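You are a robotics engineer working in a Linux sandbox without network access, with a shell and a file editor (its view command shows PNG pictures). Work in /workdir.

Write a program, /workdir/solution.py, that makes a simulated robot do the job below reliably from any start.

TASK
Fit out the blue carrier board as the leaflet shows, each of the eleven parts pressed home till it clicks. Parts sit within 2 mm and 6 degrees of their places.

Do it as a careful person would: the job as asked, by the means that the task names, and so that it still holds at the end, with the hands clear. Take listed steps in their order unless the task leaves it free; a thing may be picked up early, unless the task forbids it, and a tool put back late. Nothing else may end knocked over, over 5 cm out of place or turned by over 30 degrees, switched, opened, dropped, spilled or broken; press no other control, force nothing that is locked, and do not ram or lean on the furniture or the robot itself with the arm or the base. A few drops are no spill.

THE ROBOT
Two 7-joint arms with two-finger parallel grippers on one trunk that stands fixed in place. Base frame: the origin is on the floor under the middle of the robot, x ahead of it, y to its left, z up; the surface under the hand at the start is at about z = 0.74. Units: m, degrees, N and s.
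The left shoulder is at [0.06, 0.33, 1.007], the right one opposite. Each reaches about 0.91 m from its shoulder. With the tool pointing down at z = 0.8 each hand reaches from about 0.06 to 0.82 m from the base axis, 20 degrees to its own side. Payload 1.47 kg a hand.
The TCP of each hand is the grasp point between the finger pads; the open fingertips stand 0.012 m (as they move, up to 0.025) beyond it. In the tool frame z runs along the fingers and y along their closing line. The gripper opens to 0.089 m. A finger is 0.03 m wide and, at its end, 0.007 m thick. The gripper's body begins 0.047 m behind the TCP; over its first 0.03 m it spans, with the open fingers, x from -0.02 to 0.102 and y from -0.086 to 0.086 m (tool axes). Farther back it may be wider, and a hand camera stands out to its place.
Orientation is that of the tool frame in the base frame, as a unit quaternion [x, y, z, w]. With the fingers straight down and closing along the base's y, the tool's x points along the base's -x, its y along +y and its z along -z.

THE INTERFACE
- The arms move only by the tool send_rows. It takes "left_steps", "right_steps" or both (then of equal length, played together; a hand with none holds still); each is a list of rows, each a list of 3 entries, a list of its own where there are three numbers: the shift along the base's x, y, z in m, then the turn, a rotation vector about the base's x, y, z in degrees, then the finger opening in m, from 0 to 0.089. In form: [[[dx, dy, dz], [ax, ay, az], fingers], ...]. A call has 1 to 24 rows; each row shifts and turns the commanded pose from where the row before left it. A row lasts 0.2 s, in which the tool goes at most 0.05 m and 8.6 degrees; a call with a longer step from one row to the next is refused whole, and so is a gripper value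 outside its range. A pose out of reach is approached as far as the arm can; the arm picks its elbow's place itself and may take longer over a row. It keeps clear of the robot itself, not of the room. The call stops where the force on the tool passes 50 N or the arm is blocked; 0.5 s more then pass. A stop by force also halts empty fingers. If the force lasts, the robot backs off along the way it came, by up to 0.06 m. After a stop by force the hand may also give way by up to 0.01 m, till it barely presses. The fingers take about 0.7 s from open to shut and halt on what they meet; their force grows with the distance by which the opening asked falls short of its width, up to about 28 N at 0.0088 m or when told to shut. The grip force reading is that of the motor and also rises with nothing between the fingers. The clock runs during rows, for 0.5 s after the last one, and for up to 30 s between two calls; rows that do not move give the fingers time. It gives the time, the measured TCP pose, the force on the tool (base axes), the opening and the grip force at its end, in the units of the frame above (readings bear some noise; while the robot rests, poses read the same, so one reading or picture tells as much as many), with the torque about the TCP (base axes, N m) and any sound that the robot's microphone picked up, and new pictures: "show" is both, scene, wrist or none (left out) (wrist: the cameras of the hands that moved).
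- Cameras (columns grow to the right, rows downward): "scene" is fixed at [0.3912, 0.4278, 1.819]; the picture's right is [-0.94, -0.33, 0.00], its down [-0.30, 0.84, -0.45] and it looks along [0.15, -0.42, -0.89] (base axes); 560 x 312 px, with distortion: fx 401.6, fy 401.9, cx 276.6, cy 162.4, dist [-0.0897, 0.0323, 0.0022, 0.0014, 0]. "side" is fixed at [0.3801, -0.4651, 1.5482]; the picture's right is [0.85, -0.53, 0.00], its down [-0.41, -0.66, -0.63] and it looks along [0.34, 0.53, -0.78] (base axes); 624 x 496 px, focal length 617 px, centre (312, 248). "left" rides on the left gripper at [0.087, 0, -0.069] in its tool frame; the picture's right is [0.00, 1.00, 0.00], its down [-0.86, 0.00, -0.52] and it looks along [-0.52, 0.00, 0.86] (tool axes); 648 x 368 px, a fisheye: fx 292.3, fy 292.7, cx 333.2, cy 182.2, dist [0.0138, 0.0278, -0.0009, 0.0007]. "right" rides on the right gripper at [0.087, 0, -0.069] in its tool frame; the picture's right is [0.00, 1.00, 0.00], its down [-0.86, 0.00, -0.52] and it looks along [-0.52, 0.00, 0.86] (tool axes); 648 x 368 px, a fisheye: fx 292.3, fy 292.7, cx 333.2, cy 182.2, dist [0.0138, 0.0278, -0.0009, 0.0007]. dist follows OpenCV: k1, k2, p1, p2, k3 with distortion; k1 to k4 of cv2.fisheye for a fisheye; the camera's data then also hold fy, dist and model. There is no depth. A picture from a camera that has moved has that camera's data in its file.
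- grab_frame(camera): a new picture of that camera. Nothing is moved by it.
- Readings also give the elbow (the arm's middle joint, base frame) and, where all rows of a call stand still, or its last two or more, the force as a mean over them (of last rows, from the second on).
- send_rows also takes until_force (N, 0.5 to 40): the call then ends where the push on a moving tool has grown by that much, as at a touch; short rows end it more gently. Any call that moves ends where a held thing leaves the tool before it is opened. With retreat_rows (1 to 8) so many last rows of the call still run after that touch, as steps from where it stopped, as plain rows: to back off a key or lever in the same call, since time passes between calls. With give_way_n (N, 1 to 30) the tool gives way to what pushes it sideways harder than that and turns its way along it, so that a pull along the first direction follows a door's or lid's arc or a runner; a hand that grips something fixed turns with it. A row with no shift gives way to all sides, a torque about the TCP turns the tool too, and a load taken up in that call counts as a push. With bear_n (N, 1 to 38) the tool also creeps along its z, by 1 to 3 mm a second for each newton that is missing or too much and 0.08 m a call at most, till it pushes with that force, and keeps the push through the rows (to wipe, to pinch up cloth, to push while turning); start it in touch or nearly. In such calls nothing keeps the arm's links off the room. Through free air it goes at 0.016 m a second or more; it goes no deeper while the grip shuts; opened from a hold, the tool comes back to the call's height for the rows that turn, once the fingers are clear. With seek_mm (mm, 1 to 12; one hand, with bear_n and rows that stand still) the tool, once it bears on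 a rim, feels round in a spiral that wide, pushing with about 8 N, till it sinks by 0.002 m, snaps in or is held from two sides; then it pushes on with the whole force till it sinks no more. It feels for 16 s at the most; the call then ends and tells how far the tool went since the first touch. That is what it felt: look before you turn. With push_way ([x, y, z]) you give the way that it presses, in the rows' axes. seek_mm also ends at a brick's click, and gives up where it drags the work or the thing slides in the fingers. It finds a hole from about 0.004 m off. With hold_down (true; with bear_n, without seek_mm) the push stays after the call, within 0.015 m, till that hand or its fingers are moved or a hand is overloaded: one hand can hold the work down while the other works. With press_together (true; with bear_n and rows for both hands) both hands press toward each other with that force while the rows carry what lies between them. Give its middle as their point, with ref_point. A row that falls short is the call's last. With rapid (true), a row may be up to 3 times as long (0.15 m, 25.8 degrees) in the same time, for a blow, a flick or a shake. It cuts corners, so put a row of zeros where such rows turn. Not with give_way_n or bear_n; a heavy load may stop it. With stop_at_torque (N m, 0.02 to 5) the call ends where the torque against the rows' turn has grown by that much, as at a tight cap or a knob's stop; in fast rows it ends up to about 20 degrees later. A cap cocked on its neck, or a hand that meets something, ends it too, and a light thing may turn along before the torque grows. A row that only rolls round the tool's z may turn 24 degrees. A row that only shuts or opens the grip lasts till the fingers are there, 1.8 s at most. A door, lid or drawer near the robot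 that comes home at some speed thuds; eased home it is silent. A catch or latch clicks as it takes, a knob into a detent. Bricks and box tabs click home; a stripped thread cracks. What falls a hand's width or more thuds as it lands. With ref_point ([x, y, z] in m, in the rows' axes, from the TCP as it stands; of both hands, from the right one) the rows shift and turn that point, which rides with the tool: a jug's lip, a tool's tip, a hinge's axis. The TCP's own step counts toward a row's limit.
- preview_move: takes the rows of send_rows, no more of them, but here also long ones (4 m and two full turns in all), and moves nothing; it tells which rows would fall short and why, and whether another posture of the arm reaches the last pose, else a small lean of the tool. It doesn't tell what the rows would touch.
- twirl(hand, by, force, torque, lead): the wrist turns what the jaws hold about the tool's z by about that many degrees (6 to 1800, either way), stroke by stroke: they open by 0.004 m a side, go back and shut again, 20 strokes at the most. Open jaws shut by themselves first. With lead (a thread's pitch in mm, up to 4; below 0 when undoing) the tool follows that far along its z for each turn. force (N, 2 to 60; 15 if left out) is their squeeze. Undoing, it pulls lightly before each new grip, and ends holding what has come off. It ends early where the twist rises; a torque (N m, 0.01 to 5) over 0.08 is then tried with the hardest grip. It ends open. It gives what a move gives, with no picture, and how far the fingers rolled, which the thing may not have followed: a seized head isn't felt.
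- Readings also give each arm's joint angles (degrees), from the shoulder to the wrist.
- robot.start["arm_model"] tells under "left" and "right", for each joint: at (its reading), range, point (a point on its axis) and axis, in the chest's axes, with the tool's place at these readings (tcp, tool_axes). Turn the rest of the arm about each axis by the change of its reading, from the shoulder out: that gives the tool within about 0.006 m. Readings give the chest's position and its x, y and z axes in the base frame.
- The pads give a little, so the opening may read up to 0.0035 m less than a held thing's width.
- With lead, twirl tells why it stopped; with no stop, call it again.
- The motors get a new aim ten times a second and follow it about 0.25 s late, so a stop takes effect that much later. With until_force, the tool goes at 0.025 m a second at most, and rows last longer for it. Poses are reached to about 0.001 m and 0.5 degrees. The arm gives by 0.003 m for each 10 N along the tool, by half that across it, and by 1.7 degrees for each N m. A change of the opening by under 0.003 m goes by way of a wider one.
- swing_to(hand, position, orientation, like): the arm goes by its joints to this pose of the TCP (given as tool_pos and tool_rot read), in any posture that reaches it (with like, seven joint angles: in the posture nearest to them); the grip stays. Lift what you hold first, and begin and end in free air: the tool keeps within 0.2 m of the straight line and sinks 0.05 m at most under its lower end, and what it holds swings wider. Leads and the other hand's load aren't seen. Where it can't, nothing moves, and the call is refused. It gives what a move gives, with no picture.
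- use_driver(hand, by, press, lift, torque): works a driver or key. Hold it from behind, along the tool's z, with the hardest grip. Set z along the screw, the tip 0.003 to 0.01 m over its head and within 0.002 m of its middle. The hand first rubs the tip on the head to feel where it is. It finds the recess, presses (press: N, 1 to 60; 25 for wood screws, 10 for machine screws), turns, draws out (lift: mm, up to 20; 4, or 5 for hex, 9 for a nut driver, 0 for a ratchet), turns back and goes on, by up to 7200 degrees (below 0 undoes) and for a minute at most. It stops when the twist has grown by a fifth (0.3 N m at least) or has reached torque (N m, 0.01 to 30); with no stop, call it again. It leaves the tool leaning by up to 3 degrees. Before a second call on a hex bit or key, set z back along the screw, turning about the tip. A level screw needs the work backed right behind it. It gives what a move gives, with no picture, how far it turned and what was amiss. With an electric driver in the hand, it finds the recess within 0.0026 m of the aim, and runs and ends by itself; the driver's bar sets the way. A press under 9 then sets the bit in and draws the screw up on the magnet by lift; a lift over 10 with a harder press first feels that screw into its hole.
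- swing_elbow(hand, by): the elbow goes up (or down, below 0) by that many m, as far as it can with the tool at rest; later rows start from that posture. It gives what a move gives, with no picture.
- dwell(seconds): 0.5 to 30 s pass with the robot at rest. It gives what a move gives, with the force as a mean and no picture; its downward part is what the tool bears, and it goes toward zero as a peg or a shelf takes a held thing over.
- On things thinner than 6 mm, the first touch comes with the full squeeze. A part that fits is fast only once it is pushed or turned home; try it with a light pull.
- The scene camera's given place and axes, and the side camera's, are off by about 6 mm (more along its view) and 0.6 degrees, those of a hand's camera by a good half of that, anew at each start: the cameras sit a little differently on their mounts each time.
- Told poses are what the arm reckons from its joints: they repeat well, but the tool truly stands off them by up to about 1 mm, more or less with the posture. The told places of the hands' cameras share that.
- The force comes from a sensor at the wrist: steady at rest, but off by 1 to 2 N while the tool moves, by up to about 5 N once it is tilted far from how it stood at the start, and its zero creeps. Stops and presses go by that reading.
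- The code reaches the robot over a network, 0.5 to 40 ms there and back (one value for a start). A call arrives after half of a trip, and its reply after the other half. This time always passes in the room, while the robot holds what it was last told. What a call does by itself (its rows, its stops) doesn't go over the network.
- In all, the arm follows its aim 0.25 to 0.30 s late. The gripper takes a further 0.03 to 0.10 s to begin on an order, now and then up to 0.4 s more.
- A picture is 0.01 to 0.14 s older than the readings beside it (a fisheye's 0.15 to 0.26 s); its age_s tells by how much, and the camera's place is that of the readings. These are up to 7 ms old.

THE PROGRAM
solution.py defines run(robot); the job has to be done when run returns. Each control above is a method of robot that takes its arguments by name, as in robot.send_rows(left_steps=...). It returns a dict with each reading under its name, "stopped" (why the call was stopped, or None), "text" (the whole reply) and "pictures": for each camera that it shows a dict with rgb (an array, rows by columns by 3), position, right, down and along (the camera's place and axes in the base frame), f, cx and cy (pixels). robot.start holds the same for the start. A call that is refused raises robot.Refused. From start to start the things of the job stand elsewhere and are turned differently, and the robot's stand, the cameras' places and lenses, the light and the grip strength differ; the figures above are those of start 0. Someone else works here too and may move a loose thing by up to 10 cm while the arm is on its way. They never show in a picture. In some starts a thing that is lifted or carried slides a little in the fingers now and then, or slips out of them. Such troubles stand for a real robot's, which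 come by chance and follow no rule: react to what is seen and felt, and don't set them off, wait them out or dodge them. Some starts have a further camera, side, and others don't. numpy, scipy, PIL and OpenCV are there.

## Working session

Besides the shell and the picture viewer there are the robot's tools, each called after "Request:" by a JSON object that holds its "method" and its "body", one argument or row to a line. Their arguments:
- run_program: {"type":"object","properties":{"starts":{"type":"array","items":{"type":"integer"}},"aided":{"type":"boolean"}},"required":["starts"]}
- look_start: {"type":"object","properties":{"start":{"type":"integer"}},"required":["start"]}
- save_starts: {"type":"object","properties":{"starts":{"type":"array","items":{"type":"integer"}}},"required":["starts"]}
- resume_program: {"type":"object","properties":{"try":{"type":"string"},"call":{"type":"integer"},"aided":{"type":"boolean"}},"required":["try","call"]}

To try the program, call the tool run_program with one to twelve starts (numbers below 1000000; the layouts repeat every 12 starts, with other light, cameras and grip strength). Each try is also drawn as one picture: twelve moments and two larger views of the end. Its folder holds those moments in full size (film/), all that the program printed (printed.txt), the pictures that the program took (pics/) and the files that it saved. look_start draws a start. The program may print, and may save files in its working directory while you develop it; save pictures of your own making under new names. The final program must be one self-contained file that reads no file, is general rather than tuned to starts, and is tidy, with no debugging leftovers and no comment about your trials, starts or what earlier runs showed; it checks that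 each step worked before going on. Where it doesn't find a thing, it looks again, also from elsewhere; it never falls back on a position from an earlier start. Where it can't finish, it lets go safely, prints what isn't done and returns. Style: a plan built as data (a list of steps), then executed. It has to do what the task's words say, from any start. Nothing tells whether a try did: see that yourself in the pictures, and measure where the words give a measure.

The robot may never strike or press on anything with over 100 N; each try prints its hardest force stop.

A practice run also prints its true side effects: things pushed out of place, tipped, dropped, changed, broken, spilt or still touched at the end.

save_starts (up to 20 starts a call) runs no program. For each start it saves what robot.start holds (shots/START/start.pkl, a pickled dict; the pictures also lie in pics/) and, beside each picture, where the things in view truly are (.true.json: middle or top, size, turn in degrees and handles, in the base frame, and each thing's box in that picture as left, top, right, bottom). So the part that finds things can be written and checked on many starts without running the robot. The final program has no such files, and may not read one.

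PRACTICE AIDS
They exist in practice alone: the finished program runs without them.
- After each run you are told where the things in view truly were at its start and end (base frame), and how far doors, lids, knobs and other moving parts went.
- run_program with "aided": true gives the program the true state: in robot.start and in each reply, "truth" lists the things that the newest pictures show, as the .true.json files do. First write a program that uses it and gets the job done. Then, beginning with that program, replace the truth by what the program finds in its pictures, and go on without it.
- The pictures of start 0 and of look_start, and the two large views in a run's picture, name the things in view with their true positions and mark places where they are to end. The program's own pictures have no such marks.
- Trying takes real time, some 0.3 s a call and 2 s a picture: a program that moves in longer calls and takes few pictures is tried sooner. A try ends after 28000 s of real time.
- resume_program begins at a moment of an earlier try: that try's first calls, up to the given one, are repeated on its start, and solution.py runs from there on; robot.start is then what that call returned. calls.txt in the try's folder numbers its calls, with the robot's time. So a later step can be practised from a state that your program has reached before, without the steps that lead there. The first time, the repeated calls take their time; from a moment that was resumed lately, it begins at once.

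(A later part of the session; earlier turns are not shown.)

```bash
cd /workdir && cat src/30_vision.py src/35_search.py
```

```text
# ---------------------------------------------------------------- pictures

@dataclass
class Lens:
    """How a hand camera sits on its mount, and how its arm's reckoning sits in the common frame."""
    mount: np.ndarray = field(default_factory=lambda: np.zeros(6))
    frame: np.ndarray = field(default_factory=pose)


class View:
    """A picture from a hand camera, with the pose of the camera and the gripper in front of it."""

    def __init__(self, picture, opening, lens):
        u, _, v = np.linalg.svd(np.column_stack([picture["right"], picture["down"], picture["along"]]))
        self.told = pose(picture["position"], u @ v)
        self.opening, self.lens, self.offset = opening, lens, np.zeros(6)
        self.fingers, self.others = Shape(finger_boxes(opening), 0), []
        self.focal = np.array([picture["f"], picture["fy"]])
        self.centre = np.array([picture["cx"], picture["cy"]])
        self.bend = np.array(picture["dist"])
        self.image = cv2.GaussianBlur(picture["rgb"].astype(np.float32), (0, 0), 0.6)
        self.white = self._table_colour()

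    def _table_colour(self):
        """The commonest pale colour in the picture."""
        pixels = self.image[::3, ::3].reshape(-1, 3)
        pixels = pixels[(pixels.max(1) < 250) & (pixels.min(1) > 50)]
        hue = np.log(pixels[:, [0, 2]] / pixels[:, 1:2])
        count, a, b = np.histogram2d(*hue.T, bins=35, range=[(-0.25, 0.4), (-0.4, 0.25)])
        i, j = np.unravel_index(ndimage.gaussian_filter(count, 1).argmax(), count.shape)
        return np.median(pixels[np.abs(hue - [a[i:i + 2].mean(), b[j:j + 2].mean()]).max(1) < 0.05], 0)

    @property
    def tool(self):
        return self.lens.frame @ nudged(self.told, self.offset) @ inverse(CAMERA)

    @property
    def camera(self):
        return self.tool @ CAMERA @ twist(self.lens.mount)

    @property
    def scene(self):
        """What of the robot stands in this view."""
        return [(self.fingers, self.tool)] + self.others

    @property
    def eye(self):
        return self.camera[:3, 3]

    def _distorted(self, angle):
        return angle * np.polyval(np.r_[self.bend[::-1], 1], angle ** 2)

    def pixels(self, local):
        """The pixels of points given in the camera's own axes."""
        across = np.hypot(local[..., 0], local[..., 1]) + 1e-12
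        scale = self._distorted(np.arctan2(across, local[..., 2])) / across
        return local[..., :2] * scale[..., None] * self.focal + self.centre

    def project(self, points):
        return self.pixels(carry(inverse(self.camera), points))

    def rays(self, pixels):
        flat = (pixels - self.centre) / self.focal
        radius, angles = np.linalg.norm(flat, axis=-1, keepdims=True), np.linspace(0, 1.5, 300)
        angle = np.interp(radius, self._distorted(angles), angles)
        return np.concatenate([unit(flat) * np.sin(angle), np.cos(angle)], -1) @ self.camera[:3, :3].T

    def free_range(self, scene):
        """How far each pixel sees before it meets something of the scene; zero where it sees nothing."""
        rows, columns = self.image.shape[:2]
        pixels = np.dstack(np.meshgrid(np.arange(1.5, columns, 4), np.arange(1.5, rows, 4)))
        depth = trace(scene, self.eye, self.eye + self.rays(pixels).reshape(-1, 3))[0].reshape(pixels.shape[:2])
        depth = (depth.clip(0, 9) * self.inside(pixels, 2)).astype(np.float32)
        return cv2.resize(cv2.erode(depth, np.ones((3, 3))), (columns, rows), interpolation=cv2.INTER_NEAREST)

    def inside(self, pixels, margin=3):
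        size = np.array(self.image.shape[1::-1])
        return (((pixels > margin) & (pixels < size - 1 - margin)).all(-1)
                & (np.linalg.norm(pixels - self.centre, axis=-1) < 325 - margin))

    def sample(self, pixels):
        """The colours at a two-dimensional array of pixels."""
        pixels = pixels.astype(np.float32)
        return cv2.remap(self.image, pixels[..., 0], pixels[..., 1], cv2.INTER_CUBIC, borderMode=cv2.BORDER_REPLICATE)

    def shades(self, colours):
        """Colours as logarithms against the table's."""
        return np.log((np.maximum(colours, 0) * (190 / self.white) + 12) / 202)


def visible_edges(shape, T, eye, scene, keep):
    """Which of these edge points show from the eye, with a step across each and the paints on its two sides."""
    scene, points = [(shape, T)] + scene, carry(T, shape.edges)
    distance = np.linalg.norm(points - eye, axis=1)
    keep = keep[trace(scene, eye, points[keep])[0] > distance[keep] - 0.1 * MM]
    across = np.cross(unit(points[keep] - eye), shape.ways[keep] @ T[:3, :3].T)
    side = unit(across) * distance[keep, None] * 0.0024
    _, paint_a, tag_a = trace(scene, eye, points[keep] + side)
    _, paint_b, tag_b = trace(scene, eye, points[keep] - side)
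    real = (((paint_a != paint_b) | (tag_a != tag_b)) & (np.linalg.norm(across, axis=1) > 0.25)
            & (np.maximum(paint_a, paint_b) < PAINT["coin"]))
    return keep[real], side[real] @ T[:3, :3], np.column_stack([paint_a, paint_b])[real]


def visible_faces(shape, T, eye, scene):
    """The points on the shape's faces that show from the eye, their paints, and which of them face upward."""
    points = carry(T, shape.faces)
    depth, paint, tag = trace([(shape, T)] + scene, eye, points)
    seen = (np.abs(depth - np.linalg.norm(points - eye, axis=1)) < 0.1 * MM) & (paint != PAINT["unknown"])
    return points[seen], paint[seen], np.abs(T[2, tag[seen] % 3]) > 0.7


def likeness(shades, paint, slack=1.0):
    """How well colours agree with a paint, from 0 to 1; glare may pale a colour, but does not change its hue."""
    seen, own = shades @ TINT, SHADES[paint] @ TINT
    chroma = np.linalg.norm(own, axis=-1)
    along = (seen * unit(own)).sum(-1).clip(0.6 * chroma, 1.6 * chroma)
    tolerance = slack * np.where(chroma > 0.15, 0.04 + 0.17 * along, 0.17)
    lighter = shades.mean(-1) - SHADES[paint].mean(-1)
    return np.exp(-((seen - unit(own) * along[..., None]) ** 2).sum(-1) / tolerance ** 2
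                  - ((lighter - lighter.clip(-0.85, 0.7 / slack)) / 0.4) ** 2)


class Outline:
    """The edges of a shape that a view should show, and the picture's edges next to them."""

    def __init__(self, view, shape, T, scene):
        self.view = view
        in_picture = view.inside(view.project(carry(T, shape.edges)))
        keep, self.sides, self.paints = visible_edges(shape, T, view.eye, scene, np.flatnonzero(in_picture))
        self.points, self.ways = shape.edges[keep], shape.ways[keep]
        self.crease = self.paints[:, 0] == self.paints[:, 1]
        step = SHADES[self.paints[:, 0]] - SHADES[self.paints[:, 1]]
        shading = np.where((self.paints == PAINT["mirror"]).any(1), 1.5, 0.55)[:, None]
        self.contrasts = unit(np.array([step + shading, step - shading]))
        self.against_room = (self.paints == PAINT["table"]).any(1) & (view.told[2, 2] > 0)

    def place(self, local):
        """Pixels, tangents and normals of the edge points, given the shape's pose in the camera."""
        at = self.view.pixels(carry(local, self.points))
        along = unit(self.view.pixels(carry(local, self.points + self.ways * 0.1 * MM)) - at)
        side = self.view.pixels(carry(local, self.points + self.sides)) - at
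        return at, along, unit(side - along * (side * along).sum(1, keepdims=True))

    def measure(self, local, reach):
        """Looks along each normal for the best edge of the right colours within reach pixels."""
        at, along, self.normals = self.place(local)
        steps = np.arange(-reach - 1.5, reach + 1.6, 0.5)
        line = at[:, None] + steps[:, None] * self.normals[:, None]
        colours = np.mean([self.view.sample(line + k * along[:, None]) for k in (-1.5, -0.5, 0.5, 1.5)], 0)
        slope = (colours[:, 4:] - colours[:, :-4]) / self.view.white
        strength = np.einsum("nsc,knc->kns", slope, self.contrasts).max(0).clip(0)
        strength[self.against_room] = np.linalg.norm(slope[self.against_room], axis=2)
        level = (colours[:, 4:] + colours[:, :-4]).mean(2) / self.view.white.mean() / 2
        relative = strength / (level.clip(0) + 0.15)
        steps = steps[3:-3]
        peak = (strength[:, 1:-1] >= strength[:, :-2]) & (strength[:, 1:-1] > strength[:, 2:])
        merit = peak * relative[:, 1:-1] / (relative[:, 1:-1] + 0.3) * np.exp(-(steps / reach) ** 2)
        rows, best = np.arange(len(at)), merit.argmax(1)
        a, b, c = (strength[rows, best + k] for k in range(3))
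        offset = steps[best] + (0.25 * (a - c) / np.minimum(a - 2 * b + c, -1e-9)).clip(-0.25, 0.25)
        self.found = at + offset[:, None] * self.normals
        sharp = (peak[rows, best] * relative[rows, best + 1]) ** 2
        self.weights = sharp / (sharp + 0.12 ** 2) * np.where(self.crease, 0.4 if reach < 2.5 else 0.02, 1.0)

    def misfit(self, local):
        return ((self.view.pixels(carry(local, self.points)) - self.found) * self.normals).sum(1)

    def support(self, local):
        """How many of the edge points lie on an edge in the picture, and how many should."""
        if not len(self.points):
            return np.zeros(2)
        self.measure(local, 2.0)
        return np.array([self.weights @ np.exp(-(self.misfit(local) / 0.9) ** 2),
                         np.where(self.crease, 0.4, 1.0).sum()])


def adjust(outlines, locate, values, deviations, reaches):
    """Fits parameters, with a prior about zero, so that the outlines lie on the pictures' edges.

    locate(values) gives, for each outline, the pose of its shape in its camera.
    """
    values = values.copy()
    for reach in reaches:
        poses = locate(values)
        used = [i for i, outline in enumerate(outlines) if len(outline.points) > 3]
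        if not used:
            break
        for i in used:
            outlines[i].measure(poses[i], reach)

        def misfits(at):
            return np.concatenate([outlines[i].misfit(at[i]) for i in used])

        errors = misfits(poses)
        slopes = np.column_stack([(misfits(locate(values + 1e-6 * e)) - errors) / 1e-6 for e in np.eye(len(values))])
        trust = np.concatenate([outlines[i].weights * min(1.0, 150 / len(outlines[i].points)) for i in used])
        change = np.zeros(len(values))
        for _ in range(4):
            weights = trust / (1 + ((errors + slopes @ change) / (0.2 + 0.2 * reach)) ** 2) / (0.6 + 0.2 * reach) ** 2
            normal = slopes.T @ (slopes * weights[:, None]) + np.diag(deviations ** -2.0)
            change = -np.linalg.solve(normal, slopes.T @ (weights * errors) + values / deviations ** 2)
        values += change
    return values


def colour_agreement(views, shape, T, scene):
    """How well the faces of a shape have its colours in the views, from 0 to 1."""
    alike, total = 0.0, 1.0
    for view in views:
        points, paint, upward = visible_faces(shape, T, view.eye, view.scene + scene)
        pixels = view.project(points)
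        if len(pixels):
            weights = view.inside(pixels) * np.where(upward, 1.0, min(0.5, 0.5 * (upward.sum() + 3) / len(upward)))
            shades, slack = view.shades(view.sample(pixels[None])[0]), np.where(upward, 1.0, 2.0)
            lit_by_wood = shades - np.outer(~upward, SHADES[PAINT["wood"]])
            alike += weights @ np.maximum(likeness(shades, paint, slack), likeness(lit_by_wood, paint, slack))
            total += weights.sum()
    return alike / total


def fit(views, shape, T, scene, deviations, reaches=(5, 3, 2, 1.5), close=False):
    """The pose near T at which a shape agrees best with the views, and how well it agrees there.

    In close views blur changes the apparent size more than distance does, so there the size is left free.
    """
    cameras = [inverse(view.camera) for view in views]
    sights = [unit(carry(camera @ T, shape.middle)) for camera in cameras]
    deviations = np.r_[deviations, [10 * MM] * len(views) * close]
    values = np.zeros(len(deviations))

    def locate(v):
        poses = [camera @ nudged(T, v[:6]) for camera in cameras]
        return [shifted(local, sight * back) for local, sight, back in zip(poses, sights, v[6:])] if close else poses

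    for stage in (reaches[:-1], reaches[-2:]):
        outlines = [Outline(view, shape, nudged(T, values[:6]), view.scene + scene) for view in views]
        values = adjust(outlines, locate, values, deviations, stage)
    found, due = sum((outline.support(local) for outline, local in zip(outlines, locate(values))), np.zeros(2))
    T = nudged(T, values[:6])
    return Match(T, found / (due + 8), colour_agreement(views, shape, T, scene), found / len(shape.edges))


@dataclass
class Match:
    """A pose, the shares of the expected edges and colours that bear it out, and how much edge that is."""
    pose: np.ndarray
    edges: float
    colour: float
    extent: float

    @property
    def merit(self):
        return self.edges ** 1.3 * self.colour ** 0.7

    @property
    def evidence(self):
        """The merit, weighted so that a pose gains nothing by showing few edges."""
        return self.merit * self.extent ** 0.5


# ---------------------------------------------------------------- searching

class Chart:
    """Several views laid onto level planes: where they agree on edges and colours at each height."""

    def __init__(self, views, scene, centre, half, cell):
        self.cell, self.low = cell, np.asarray(centre[:2]) - half
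        self.size = np.ceil(2 * np.asarray(half) * np.ones(2) / cell / 8).astype(int) * 8
        self.sources = [(view, view.shades(view.image).astype(np.float32), view.free_range(view.scene + scene))
                        for view in views]
        self.maps = {}

    def _lay(self, layer):
        rows, columns = self.size
        x, y = np.meshgrid(*(a + (np.arange(n // 8 + 2) * 8 - 4.5) * self.cell for a, n in zip(self.low, self.size)),
                           indexing="ij")
        points = np.dstack([x, y, np.full_like(x, layer * 2 * self.cell)])
        total, weights = np.zeros((rows, columns, 5), np.float32), np.full((rows, columns, 1), 2, np.float32)
        for view, shades, free in self.sources:
            distance = np.linalg.norm(points - view.eye, axis=2)
            worth = ((view.eye[2] - points[..., 2]) / distance) ** 3 / distance ** 2
            u, v, distance, worth = (cv2.resize(a.astype(np.float32), None, fx=8, fy=8)[8:-8, 8:-8]
                                     for a in (*view.project(points).transpose(2, 0, 1), distance, worth))
            worth = (worth * (cv2.remap(free, u, v, cv2.INTER_NEAREST) > distance - 0.008))[..., None]
            laid = cv2.GaussianBlur(cv2.remap(shades, u, v, cv2.INTER_LINEAR, borderMode=cv2.BORDER_REPLICATE), (0, 0), 0.7)
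            dx, dy = (cv2.Sobel(laid, -1, *order, scale=0.125) for order in ((0, 1), (1, 0)))
            xx, xy, yy = (cv2.transform(a * b, np.ones((1, 3)) / 3) for a, b in ((dx, dx), (dx, dy), (dy, dy)))
            energy = xx + yy + 0.04 ** 2
            total += cv2.merge([laid, (xx - yy) / energy, 2 * xy / energy]) * worth
            weights += worth
        total /= weights
        self.maps[layer, "shades"] = total[..., :3].astype(np.float16)
        for way in range(8):
            edge = total[..., 3] * np.cos(way * np.pi / 4) + total[..., 4] * np.sin(way * np.pi / 4)
            self.maps[layer, way] = (edge * 60).astype(np.int8)

    def map(self, layer, channel):
        """Channels below 8 are edges by their direction; the others are paints."""
        if (layer, 0) not in self.maps:
            self._lay(layer)
        if (layer, channel) not in self.maps:
            shades = self.maps[layer, "shades"].astype(np.float32)
            self.maps[layer, channel] = (likeness(shades, channel - 8, 1.2) * 55).astype(np.int8)
        return self.maps[layer, channel]

    @staticmethod
    def _pattern(shape, T):
        """What marks a shape from above: points on its edges with their directions, and points of its paints."""
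        eye = carry(T, shape.middle) + [0.001, 0.002, 0.4]
        flat = np.flatnonzero(np.abs(shape.ways @ T[2, :3]) < 0.75)
        keep, _, paints = visible_edges(shape, T, eye, [], flat)
        if (paints[:, 0] != paints[:, 1]).any():
            keep = keep[(paints[:, 0] != paints[:, 1]) | (np.arange(len(keep)) % 3 == 0)]
        ways = shape.ways[keep] @ T[:3, :3].T
        faces, paint, _ = visible_faces(shape, T, eye, [])
        a, b = (np.random.default_rng(0).permutation(len(v)) for v in (keep, faces))
        a, b = np.resize(a, 70), np.resize(b, 35)
        return np.r_[carry(T, shape.edges[keep[a]]), faces[b]], np.arctan2(ways[a, 0], -ways[a, 1]), paint[b]

    def search(self, shape, stances, yaws, count=6, allowed=lambda T: True):
        """The likeliest poses of a shape; each stance is tried at every yaw and at every place."""
        rim = int(shape.radius / self.cell) + 2
        first, last = np.array([rim, rim]), self.size - rim
        if (last <= first).any():
            return []
        found = []
        for stance in stances:
            stance = shifted(stance, -carry(stance, shape.middle) * [1, 1, 0])
            points, normals, paints = self._pattern(shape, stance)
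            layers = np.rint(points[:, 2] / (2 * self.cell)).astype(int).tolist()
            best, which = np.zeros(last - first, np.int16), np.zeros(last - first, np.int16)
            for yaw in yaws:
                cells = np.rint(carry(turned(EZ, yaw), points)[:, :2] / self.cell).astype(int)
                channels = np.r_[np.rint((normals + yaw * DEG) / (np.pi / 8)).astype(int) % 8, paints + 8].tolist()
                score = np.zeros_like(best)
                for layer, channel, (a, b), (c, d) in zip(layers, channels, (first + cells).tolist(), (last + cells).tolist()):
                    score += self.map(layer, channel)[a:c, b:d]
                which[score > best] = yaw
                np.maximum(best, score, out=best)
            peaks = np.argwhere(best == cv2.dilate(best, np.ones((5, 5))))
            for i, j in peaks[np.argsort(-best[tuple(peaks.T)])[:25 * count]]:
                place = np.r_[self.low + (first + (i, j)) * self.cell, 0]
                found.append((best[i, j], shifted(turned(EZ, which[i, j]) @ stance, place)))
        best, apart = [], min(0.3 * rim, 12) * self.cell
        for _, T in sorted(found, key=lambda entry: -entry[0]):
            if len(best) < count and all(np.any(np.array(gap(T, other)) > (apart, 15)) for other in best) and allowed(T):
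                best.append(T)
        return best
```

```bash
cd /workdir && cat src/40_arm.py src/50_bench.py
```

```text
# ---------------------------------------------------------------- the arms

JOINT_STIFFNESS = np.array([1500, 1500, 1000, 1000, 1000, 800, 800])
WIDE_OPEN, HOVER, CLEAR_HEIGHT = 0.089, 0.055, TABLE_HEIGHT + 0.095


class Linkage:
    """Forward and closed-form inverse kinematics of one arm, whose joints turn about z and y in turn."""

    def __init__(self, start, side):
        model = start["arm_model"][side]
        self.limits = np.radians(model["range"])
        T, points, axes = pose(start["chest position"]), [], []
        for point, axis, angle in zip(np.array(model["point"]), unit(np.array(model["axis"])), np.radians(model["at"])):
            points.append(carry(T, point))
            axes.append(T[:3, :3] @ axis)
            T = T @ pose(point, spin(axis, -angle)) @ pose(-point)
        tool = T @ pose(model["tcp"], np.array(model["tool_axes"]).T)
        self.signs = np.round(np.sum(axes, 1))
        self.shoulder, self.rest = points[0], np.round(tool[:3, :3])
        self.upper, self.fore, self.hand = (v * [1, 0, 1] for v in (
            points[3] - points[0], points[4] - points[3], tool[:3, 3] - points[4]))
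        self.span = np.linalg.norm(self.upper) + np.linalg.norm(self.fore)

    def tool(self, joints):
        R, place = np.eye(3), self.shoulder
        for index, angle in enumerate(joints * self.signs):
            R = R @ spin(EY if index % 2 else EZ, angle)
            place = place + R @ {2: self.upper, 3: self.fore, 5: self.hand}.get(index, np.zeros(3))
        return pose(place, R @ self.rest)

    def postures(self, T, slack=0.006):
        """Joint angles that reach the pose with some slack, and how awkward each set is."""
        def turns(axes, *angles):
            return Rotation.from_euler(axes, np.column_stack(angles)).as_matrix()

        def pitch(v):
            return np.arctan2(v[..., 0], v[..., 2])

        roll = np.tile(np.arange(-168, 169, 3) * DEG, 2)
        flipped = np.arange(len(roll)) >= len(roll) // 2
        wrist_axes = T[:3, :3] @ self.rest.T @ turns("Z", -roll)
        reach = T[:3, 3] - wrist_axes @ self.hand - self.shoulder
        length = np.linalg.norm(reach, axis=1)
        upper, fore = np.linalg.norm(self.upper), np.linalg.norm(self.fore)
        elbow = (np.arccos(((length ** 2 - upper ** 2 - fore ** 2) / (2 * upper * fore)).clip(-1, 1))
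                 + pitch(self.upper) - pitch(self.fore))
        in_fore = turns("Y", -elbow) @ self.upper + self.fore
        in_wrist = np.einsum("nij,ni->nj", wrist_axes, reach)
        sine = -in_wrist[:, 1] / in_fore[:, 0]
        forearm = np.arcsin(sine.clip(-1, 1))
        forearm = np.where(flipped, np.copysign(np.pi, forearm) - forearm, forearm)
        wrist = np.arctan2(np.cos(forearm) * in_fore[:, 0], in_fore[:, 2]) - pitch(in_wrist)
        wrist = (wrist + np.pi) % (2 * np.pi) - np.pi
        R = wrist_axes @ turns("YZY", -wrist, -forearm, -elbow)
        first = np.column_stack([np.arctan2(R[:, 1, 2], R[:, 0, 2]), np.arccos(R[:, 2, 2].clip(-1, 1)),
                                 np.arctan2(R[:, 2, 1], -R[:, 2, 0])])
        back = np.abs(first[:, 2]) > np.pi / 2
        first[back] = first[back] * [1, -1, 1] - np.copysign(np.pi, first[back]) * [1, 0, 1]
        joints = np.column_stack([first, elbow, forearm, wrist, roll]) * self.signs
        room = np.minimum(joints - self.limits[:, 0], self.limits[:, 1] - joints).min(1)
        good = (length < self.span - slack) & (np.abs(sine) < 1) & (room > 6 * DEG)
        awkward = (0.5 * first[:, 2] ** 2 + 0.3 * forearm ** 2 + 0.3 * (first[:, 0] - np.arctan2(reach[:, 1], reach[:, 0])) ** 2
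                   + 5 * (0.45 - room).clip(0) + 20 * (0.03 - (R @ self.upper)[:, 2]).clip(0)
                   + 20 * (-0.12 - reach[:, 2]).clip(0) + 20 * (length - self.span + 0.03).clip(0))
        return joints[good], awkward[good]

    def posture(self, T, near, pull=0.15):
        """The best joint angles for the pose, drawn toward some others, and their cost; or None."""
        joints, awkward = self.postures(T)
        if not len(joints):
            return None
        cost = awkward + pull * np.linalg.norm(joints - near, axis=1)
        return joints[cost.argmin()], cost.min()

    def give(self, joints):
        """How the tool shifts and turns for each newton and newton metre on it."""
        T = self.tool(joints)
        slopes = np.column_stack([difference(T, self.tool(joints + 1e-5 * e)) / 1e-5 for e in np.eye(7)])
        return slopes / JOINT_STIFFNESS @ slopes.T


def between(A, B, step=0.04, turn=8.0):
    """The poses after A on the straight way to B."""
    length, angle = gap(A, B)
    count = int(max(1, np.ceil(length / step), np.ceil(angle / turn)))
    return [nudged(A, difference(A, B) * k / count) for k in range(1, count + 1)]


def aimed(place, yaw=0.0, lean=0.0):
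    """A tool pose pointing down, turned by yaw, with its tips leant away from the robot."""
    return pose(place, spin(-EY, lean * DEG) @ spin(EZ, yaw * DEG) @ DOWN)


class Arm:
    """One arm: what it reads and holds, and its plain moves."""

    def __init__(self, robot, side):
        self.robot, self.side, self.sign = robot, side, 1 if side == "left" else -1
        self.linkage, self.lens = Linkage(robot.start, side), Lens()
        self.offsets, self.asked, self.heard = [np.zeros(3)], WIDE_OPEN, []
        self.part, self.held, self.grip = None, None, None
        self.note(robot.start)
        self.aim = self.reading

    def note(self, reply):
        self.reading = pose(reply[f"{self.side}_tool_pos"], Rotation.from_quat(reply[f"{self.side}_tool_rot"]).as_matrix())
        self.opening = reply[f"{self.side}_grip_width"]
        self.force = np.array(reply[f"{self.side}_wrist_force"])
        self.joints = np.radians(reply[f"{self.side}_joint angles"])
        self.heard += [line for line in reply["text"].splitlines() if line.startswith("heard")]
        if reply["stopped"]:
            self.aim = self.reading
        if self.part and self.opening < self.grip.width - 2.5 * MM:
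            raise Trouble(f"the {self.part.name} slipped in the fingers")
        return reply["stopped"]

    def common(self, T):
        """A pose of the arm's own reckoning in the common frame."""
        return self.lens.frame @ shifted(T, np.mean(self.offsets[-12:], 0))

    def own(self, T):
        return shifted(inverse(self.lens.frame) @ T, -np.mean(self.offsets[-12:], 0))

    @property
    def tool(self):
        return self.common(self.reading)

    def send(self, steps, **options):
        """Plays rows of shift and turn; returns why they were stopped, if they were."""
        for first in range(0, len(steps), 24):
            rows = []
            for v in steps[first:first + 24]:
                self.aim = nudged(self.aim, v)
                rows.append([v[:3].tolist(), (v[3:] / DEG).tolist(), float(self.asked)])
            stopped = self.note(self.robot.send_rows(**{f"{self.side}_steps": rows}, **options))
            if stopped:
                return stopped
        return None

    def follow(self, path, **options):
        path = [self.aim] + [self.own(T) for T in path]
        return self.send([difference(a, b) for a, b in zip(path, path[1:])], **options)

    def move(self, *goals, step=0.04):
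        """Goes straight through each goal in turn, in free air."""
        path = [self.tool]
        for goal in goals:
            if np.any(np.array(gap(path[-1], goal)) > (0.2 * MM, 0.2)):
                path += between(path[-1], goal, step)
        stopped = self.follow(path[1:])
        if np.any(np.array(gap(self.aim, self.reading)) > (2.5 * MM, 1.5)):
            self.aim = self.reading
        if stopped:
            raise Trouble(f"the {self.side} arm was stopped: {stopped}")

    def feel(self, goal, slow=0.008):
        """Goes to the goal till it touches something, and over the last stretch gently; tells whether it touched."""
        length = gap(self.tool, goal)[0]
        near = nudged(goal, difference(goal, self.tool) * min(1.0, slow / length))
        path = between(self.tool, near, 0.005, 3) if length > slow else []
        return self.follow(path + between(near, goal, 0.002, 3), until_force=3.5) is not None

    def creep(self, goal, way, step):
        """Comes to the goal in short steps with rests, which keep it on its line, till it touches; gives the unloaded force."""
        self.rest()
        unloaded = self.force
        for _ in range(30):
            left = difference(self.tool, goal)[:3]
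            ahead = -left @ way
            if ahead < 0.6 * MM or (self.force - unloaded) @ way > 1.5:
                break
            self.send([np.r_[0.7 * (left + ahead * way) - min(step, ahead) * way, 0, 0, 0], np.zeros(6), np.zeros(6)])
        return unloaded

    def fingers(self, opening):
        self.asked = min(opening, WIDE_OPEN)
        self.send([np.zeros(6)])

    def rest(self, seconds=0.5):
        self.note(self.robot.dwell(seconds=seconds))

    def look(self):
        if self.part is None and abs(self.asked - self.opening) > 2 * MM:
            self.fingers(self.asked)
        self.rest()
        view = View(self.robot.grab_frame(camera=self.side)["pictures"][self.side], self.opening, self.lens)
        self.offsets.append((view.told @ inverse(CAMERA) - self.reading)[:3, 3])
        return view

    def strain(self, T, near=None, pull=0.15):
        """The cost of the best posture for a pose; infinite where there is none."""
        return (self.linkage.posture(T, self.joints if near is None else near, pull) or (None, np.inf))[1]

    def effort(self, T, way=EZ):
        """How awkward it is to come to a pose along a way; infinite where that cannot be done."""
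        there = self.linkage.posture(T, self.joints, 0.0)
        before = there and self.linkage.posture(shifted(T, way * HOVER), there[0], 3.0)
        return there[1] if before and np.abs(before[0] - there[0]).max() < 45 * DEG else np.inf

    def detour(self, T):
        """What it costs to turn the hand afresh when it already stands over a pose."""
        length, angle = gap(self.tool, T)
        return 3.0 * (length < 0.08 and angle > 20)

    def hand(self, step=0):
        return Shape(finger_boxes(self.opening) + PALM, step)

    def lowest(self, poses):
        """The lowest point of the hand and of what it holds, over some poses."""
        corners = self.hand().corners
        if self.part:
            corners = np.r_[corners, carry(self.held, self.part.shape.corners)]
        return min(carry(T, corners)[:, 2].min() for T in poses)

    def raised(self, T, extra=0.0):
        """The pose lifted clear of the bench, and drawn toward the shoulder as far as that needs."""
        T = shifted(T, EZ * (max(0.0, CLEAR_HEIGHT - self.lowest([T])) + extra))
        inward = unit((self.linkage.shoulder - T[:3, 3]) * [1, 1, 0])
        for back in np.arange(0, 0.1, 0.01):
            if len(self.linkage.postures(shifted(T, inward * back))[0]):
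                return shifted(T, inward * back)
        return T

    def aside(self, near):
        """The pose in which the hand waits out of the way, turned to suit some joint angles."""
        poses = [aimed((0.32, self.sign * 0.46, TABLE_HEIGHT + 0.24), yaw) for yaw in range(0, 360, 30)]
        return min(poses, key=lambda T: self.strain(T, near, 0.5))

    def swing(self, goal, near):
        """Rises, goes by its joints to a place over the goal and comes down; tells whether there was a way."""
        ways = []
        for extras in sorted(itertools.product((0.005, 0.035, 0.075, 0.12), repeat=2), key=sum):
            tops = [self.raised(T, extra) for T, extra in zip((self.tool, goal), extras)]
            ends = [shifted(T, EX * min(0.0, 0.66 - T[0, 3])) for T in tops]
            joints = [(self.linkage.posture(T, like, 3.0) or [like])[0] for T, like in zip(ends, (self.joints, near))]
            path = [self.linkage.tool(angles) for angles in np.linspace(*joints, 14)]
            sag = min(T[2, 3] for T in ends) - min(T[2, 3] for T in path)
            ways.append((max(0.0, sag - 0.04) + 3 * max(0.0, CLEAR_HEIGHT - self.lowest(path)), tops, ends, joints))
            if ways[-1][0] == 0:
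                break
        _, tops, ends, joints = min(ways, key=lambda way: way[0])
        if gap(self.tool, ends[0])[0] > 3 * MM:
            self.move(tops[0], ends[0])
        end = self.own(ends[1])
        try:
            reply = self.robot.swing_to(hand=self.side, position=end[:3, 3].tolist(), like=(joints[1] / DEG).tolist(),
                                        orientation=Rotation.from_matrix(end[:3, :3]).as_quat().tolist())
        except self.robot.Refused:
            return False
        self.aim = end
        if self.note(reply):
            raise Trouble(f"the {self.side} arm was stopped: {reply['stopped']}")
        if gap(ends[1], goal)[0] > 0.1 * MM:
            self.move(tops[1], goal)
        return True

    def travel(self, goal):
        """Goes up, across and down to a goal; by a swing where the posture has to change much, if need be by way of the side."""
        posture = self.linkage.posture(goal, self.joints)
        if not posture:
            raise Trouble(f"the {self.side} arm cannot reach {goal[:3, 3].round(2)}")
        if np.abs(posture[0] - self.joints).max() < 60 * DEG:
            close = np.all(np.array(gap(self.tool, goal)) < (0.02, 10))
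            self.move(*([] if close else [self.raised(self.tool), self.raised(goal)]), goal)
            if np.all(np.array(gap(self.tool, goal)) < (0.005, 2)):
                return
        if self.swing(goal, posture[0]):
            return
        for near in (self.joints, posture[0]):
            via = self.aside(near)
            self.swing(via, self.linkage.posture(via, near, 0.5)[0])
        if not self.swing(goal, posture[0]):
            raise Trouble(f"the {self.side} arm finds no way to {goal[:3, 3].round(2)}")


# ---------------------------------------------------------------- calibration

def fit_mount(views):
    """Fits a camera's mount to the edges of its own fingers."""
    fingers, lens = Shape(finger_boxes(views[0].opening), 2), views[0].lens
    outlines, tries = [Outline(view, fingers, view.tool, []) for view in views], []

    def locate(v):
        return [inverse(CAMERA @ twist(v))] * len(views)

    for shift in itertools.product((-5, 0, 5), (-5, 0, 5), (-13, -6.5, 0, 6.5, 13)):
        mount = adjust(outlines, locate, np.r_[shift, 0, 0, 0] * MM, spread((3.5, 3.5, 6), 0.3), (8, 6, 4, 3, 2))
        tries.append((sum(outline.support(locate(mount)[0])[0] for outline in outlines), mount))
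    lens.mount = max(tries, key=lambda entry: entry[0])[1]


def calibrate(views, board):
    """Fits one camera's mount and the board's pose together; gives that pose and how well it agrees."""
    fingers, lens = Shape(finger_boxes(views[0].opening), 2), views[0].lens
    deviations = np.r_[spread((3.5, 3.5, 6), 0.5), spread((8, 8, 3), (0.15, 0.15, 3)), np.tile(spread(0.2, 0.06), len(views))]
    values = np.r_[lens.mount, np.zeros(len(deviations) - 6)]

    def locate(v):
        on_board = [inverse(nudged(view.told, v[12 + 6 * k:18 + 6 * k]) @ twist(v[:6])) @ nudged(board, v[6:12])
                    for k, view in enumerate(views)]
        return on_board + [inverse(CAMERA @ twist(v[:6]))] * len(views)

    for reaches in ((8, 6, 4), (4, 3, 2), (2, 1.5)):
        outlines = [Outline(view, BOARD, nudged(board, values[6:12]), view.scene) for view in views]
        outlines += [Outline(view, fingers, view.tool, []) for view in views]
        values = adjust(outlines, locate, values, deviations, reaches)
        lens.mount = values[:6]
    for view, offset in zip(views, values[12:].reshape(-1, 6)):
        view.offset = offset
    found, due = sum(outline.support(local) for outline, local in zip(outlines[:len(views)], locate(values)))
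    return nudged(board, values[6:12]), found / due


# ---------------------------------------------------------------- what is known of the bench

SIDES_UP = [turned(EX, 90), turned(EX, -90), pose(), turned(EX, 180), turned(EY, 90), turned(EY, -90)]
LOOSE, SETTLED, STANDING = spread((2, 2, 1), (4, 4, 5)), spread((2, 2, 0.5), (1.5, 1.5, 5)), spread((1.5, 1.5, 0.2), (1, 1, 2))
NO_MATCH = Match(None, 0.0, 0.0, 0.0)


def levelled(T):
    return pose(T[:3, 3], spin(EZ, np.arctan2(T[1, 0], T[0, 0])))


def resting(shape, T, floor):
    """The pose raised or lowered till the shape touches a level floor."""
    return shifted(T, EZ * (floor - carry(T, shape.corners)[:, 2].min()))


def best_of(matches):
    return max(matches, key=lambda match: match.evidence, default=NO_MATCH)


class Bench:
    """The board, the holders, the tall things nearby and the parts, as far as they have been seen."""

    def __init__(self):
        self.parts = make_parts()
        self.table, self.board, self.holders, self.tall = TABLE_HEIGHT, None, {}, []
        self.clutter = np.zeros((0, 3))

    def scene(self, but=None):
        return ([(BOARD, self.board)] + list(self.holders.items()) + self.tall
                + [(p.shape, p.pose) for p in self.parts.values() if p.pose is not None and p is not but])

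    def seat(self, part):
        return self.board @ part.seat

    def find_board(self, views):
        chart = Chart(views, [], (0.58, 0), 0.4, 3 * MM)
        guesses = chart.search(BOARD, [pose(EZ * (self.table + BOARD_HEIGHT))], range(0, 360, 3), count=3)
        best = best_of(fit(views, BOARD, T @ turned(EZ, turn), [], spread((8, 8, 4), (0.5, 0.5, 3)), (10, 7, 5, 3, 2))
                       for T in guesses for turn in (0, 180))
        self.board = levelled(best.pose) if best.merit > 0.17 else None
        return self.board is not None

    def register(self, groups):
        """Calibrates each hand's views and brings both arms into one frame, with the board level in it."""
        boards = []
        for views in groups:
            views[0].lens.frame = pose()
            board, agreement = calibrate(views, self.board)
            if agreement < 0.4:
                raise Trouble("the board's edges do not agree between the views")
            boards.append(board)
        self.board = levelled(nudged(boards[0], difference(*boards) / 2))
        self.table = self.board[2, 3] - BOARD_HEIGHT
        for views, board in zip(groups, boards):
            views[0].lens.frame = self.board @ inverse(board)

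    def find_things(self, shape, stance, yaws, views, chart, others):
        """Matches for something that stands on the table, clear of the others, with the best first."""
        guesses = chart.search(shape, [shifted(stance, EZ * self.table)], yaws, count=16,
                               allowed=lambda T: not self.clashes(shape, T, others))
        matches = [fit(self.best_views(views, shape, T, others), shape, T, others, spread((8, 8, 0.3), (0.1, 0.1, 3)), (10, 7, 5, 3, 2))
                   for T in guesses]
        return sorted((match for match in matches if match.merit > 0.17), key=lambda match: -match.merit)

    def find_holders(self, views, chart):
        """Places the holders that the views show."""
        for shape in HOLDERS:
            others = [(BOARD, self.board)] + [thing for thing in self.holders.items() if thing[0] is not shape]
            for match in self.find_things(shape, pose(), range(0, 180, 2), views, chart, others)[:1]:
                self.holders[shape] = match.pose

    def find_tall_things(self, views, chart):
        """Places the leaflet on its stand and the cases, which the hands have to keep off."""
        for shape, stance, yaws, most in ((LEAFLET, pose(EZ * 5 * MM) @ turned(EY, 30), range(-20, 21), 1), (CASE, pose(), range(0, 180, 3), 2)):
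            self.tall += [(shape, match.pose) for match in self.find_things(shape, stance, yaws, views, chart, self.scene())[:most]]

    def find_clutter(self, views):
        """Points where the views agree on something coloured or dark that is none of the known things."""
        marks = []
        for view in views:
            shades = view.shades(view.image)
            stuff = (np.linalg.norm(shades @ TINT, axis=2) > 0.3) | (shades.mean(2) < -1.0)
            marks.append(np.where(stuff, 1, -4) * (view.free_range(view.scene + self.scene()) > 8))
        ticks = np.arange(-0.36, 0.36, 2.5 * MM)
        points = np.array(list(itertools.product(ticks, ticks, [-BOARD_HEIGHT])))
        points, tops = carry(self.board, points[UNDER_BOARD.clearance(points) > 0.013]), []
        for layer in range(12):
            points = points + EZ * 3 * MM
            filled = sum(ndimage.map_coordinates(mark, view.project(points).T[::-1], order=0) for view, mark in zip(views, marks)) >= 2
            tops.append(points[~filled & (layer > 0)])
            points = points[filled]
        self.clutter = np.concatenate(tops + [points])

    def clashes(self, shape, T, others):
        """Whether the body of a shape would lie inside the table or another thing."""
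        points = carry(T, shape.faces[shape.faces[:, 2] >= 0][::3])
        points += 0.15 * (points.mean(0) - points)
        return (points[:, 2].min() < self.table - 0.003
                or any((other.clearance(carry(inverse(at), points)) < -0.0005).mean() > 0.1
                       for other, at in [(UNDER_BOARD, self.board)] + others if within_reach(other, at, points[0], shape.radius * 2)))

    @staticmethod
    def best_views(views, shape, T, others, count=4):
        """The views that show most of a shape."""
        points = carry(T, shape.faces[::max(1, len(shape.faces) // 25)])
        worth = []
        for view in views:
            distance = np.linalg.norm(points - view.eye, axis=1)
            clear = trace(view.scene + others, view.eye, points)[0] > distance - 0.003
            worth.append((clear * view.inside(view.project(points)) * np.abs(view.eye[2] - points[:, 2]) / distance ** 3).sum())
        return [views[k] for k in np.argsort(worth)[::-1][:count] if worth[k] > 0.2 * max(worth)]

    def in_holder(self, T):
        return T[2, 2] > 0.99 and abs(T[2, 3] - self.table - HOLDER_HEIGHT) < 0.002

    def settled(self, part, T):
        """The pose laid flat on the table or stood upright in its holder, if it nearly is so."""
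        flat = aligned(T, part.body.middle, EZ)
        if self.in_holder(T):
            return shifted(flat, EZ * (self.table + HOLDER_HEIGHT - flat[2, 3]))
        lying = resting(part.shape, flat, self.table)
        points = carry(shifted(lying, EZ * 0.6 * MM), part.shape.edges)
        propped = any(shape.clearance(carry(inverse(at), points)).min() < -0.4 * MM for shape, at in self.scene(part))
        return lying if gap(T, flat)[1] < (4 if propped else 10) and abs(lying[2, 3] - flat[2, 3]) < 2.5 * MM else T

    def seated(self, part, T):
        """Whether a part that has clicked is still seen in its seat."""
        return part.clicked and any(np.all(np.abs(difference(seat, T)) < spread((2.5, 2.5, 4.5), 7)) for seat in part.alike(self.seat(part)))

    def confirm(self, part, views, seat):
        """Whether the views show the part in its seat; if not, its place counts as unknown."""
        ways = [seat @ T for T in part.turns if T[2, 2] > 0] if part.reversible else [seat]
        match = best_of(self.refine(part, views, T, spread((0.3, 0.3, 2), (1, 2, 0.5))) for T in ways)
        print(f"  {part.name} seated: {match.edges:.2f} {match.colour:.2f}", match.merit and (difference(seat, match.pose) / spread(1, 1)).round(1))
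        part.home = match.merit > 0.08 and self.seated(part, match.pose)
        part.pose, part.last = seat if part.home else None, seat
        return part.home

    def refine(self, part, views, T, deviations=LOOSE):
        others = self.scene(part)
        close = len(views) == 1
        views = self.best_views(views, part.shape, T, others)
        match = fit(views, part.shape, T, others, STANDING if self.in_holder(T) else deviations, (4, 3, 2, 1.5), close)
        if any(colour_agreement(views, kin.shape, match.pose, others) > match.colour for kin in self.parts.values()
               if kin is not part and match.merit > 0.08 and np.array_equal(kin.shape.low, part.shape.low)):
            return NO_MATCH
        match.colour *= 0.75 ** min(2, sum(gap(match.pose, missed)[0] < 0.01 for missed, _ in part.misses))
        return NO_MATCH if self.clashes(part.shape, match.pose, others) else match

    def polish(self, part, views, match, deviations=LOOSE):
        """The best of a match and its look-alikes: the part turned over, turned round, or shifted by one of its ribs."""
        alikes = [T for T in part.turns if T[2, 2] > 0 or not self.in_holder(match.pose)]
        alikes += [pose(EX * x) for x in (-part.rib, part.rib) if x]
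        for _ in range(4):
            rival = best_of(self.refine(part, views, match.pose @ T, deviations) for T in alikes)
            if rival.evidence <= 1.02 * match.evidence:
                break
            match = rival
        return match

    def glance(self, part, view):
        """The part's pose in one close view, or None; a weak match counts only if it bears out what was known."""
        plain = self.refine(part, [view], part.pose, SETTLED)
        if not plain.merit:
            return None
        best = self.polish(part, [view], plain, SETTLED)
        print(f"  seen from above: {plain.edges:.2f} {plain.colour:.2f} {best.edges:.2f} {best.colour:.2f}", (difference(part.pose, best.pose) / spread(1, 1)).round(1))
        if best.edges > 0.5 and min(best.merit / plain.merit, best.evidence / plain.evidence) > 1.1:
            return self.settled(part, best.pose)
        as_known = np.all(np.array(gap(part.pose, plain.pose)) < (2 * MM, 5))
        return self.settled(part, plain.pose) if plain.merit > 0.08 and (as_known or plain.edges > 0.48) else None

    def guesses(self, part, chart):
        """Batches of poses that a part may have, likeliest first, each with the evidence that settles the matter."""
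        def allowed(T):
            return not self.clashes(part.shape, T, self.scene(part))

        def on_chart(stances, floor):
            return chart.search(part.shape, [resting(part.shape, T, floor) for T in stances], range(0, 360, 6), count=8, allowed=allowed)

        if part.last is not None:
            yield [part.last] + [shifted(self.seat(part), EZ * rise) for rise in (0, 0.003, 0.006)], 0.27
        if part.slotted:
            slots = [T @ pose((x * MM, y * MM, HOLDER_HEIGHT)) for shape, T in self.holders.items() for x in HOLDERS[shape] for y in (-21, 21)]
            yield [T @ turned(EZ, yaw) for T in slots for yaw in (0, 180) if allowed(T)], 0.13
            yield chart.search(part.shape, [pose(EZ * (self.table + HOLDER_HEIGHT))], range(0, 360, 4), allowed=allowed), 0.22
        usual = [SIDES_UP[k] for k in part.stances]
        leaning = [turned(axis, angle) @ T for T in usual for axis in (EX, EY) for angle in (-25, 25)]
        unusual = [T for k, T in enumerate(SIDES_UP) if k not in part.stances]
        for height, stances in ((0, usual), (0, leaning), (0, unusual), (BOARD_HEIGHT, usual + leaning + unusual),
                                (HOLDER_HEIGHT, usual), (BOARD_HEIGHT + 0.009, usual)):
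            yield on_chart(stances, self.table + height), 0.27

    def find(self, part, views, chart):
        """The best match for a part in a holder or on the chart."""
        best = NO_MATCH
        for guesses, enough in self.guesses(part, chart):
            matches = sorted((self.refine(part, views, T) for T in guesses), key=lambda match: -match.evidence)
            best = best_of([best] + [self.polish(part, views, match) for match in matches[:2]
                                     if match.evidence > max(0.05, 0.75 * matches[0].evidence)])
            if best.evidence > enough:
                break
        return best
```

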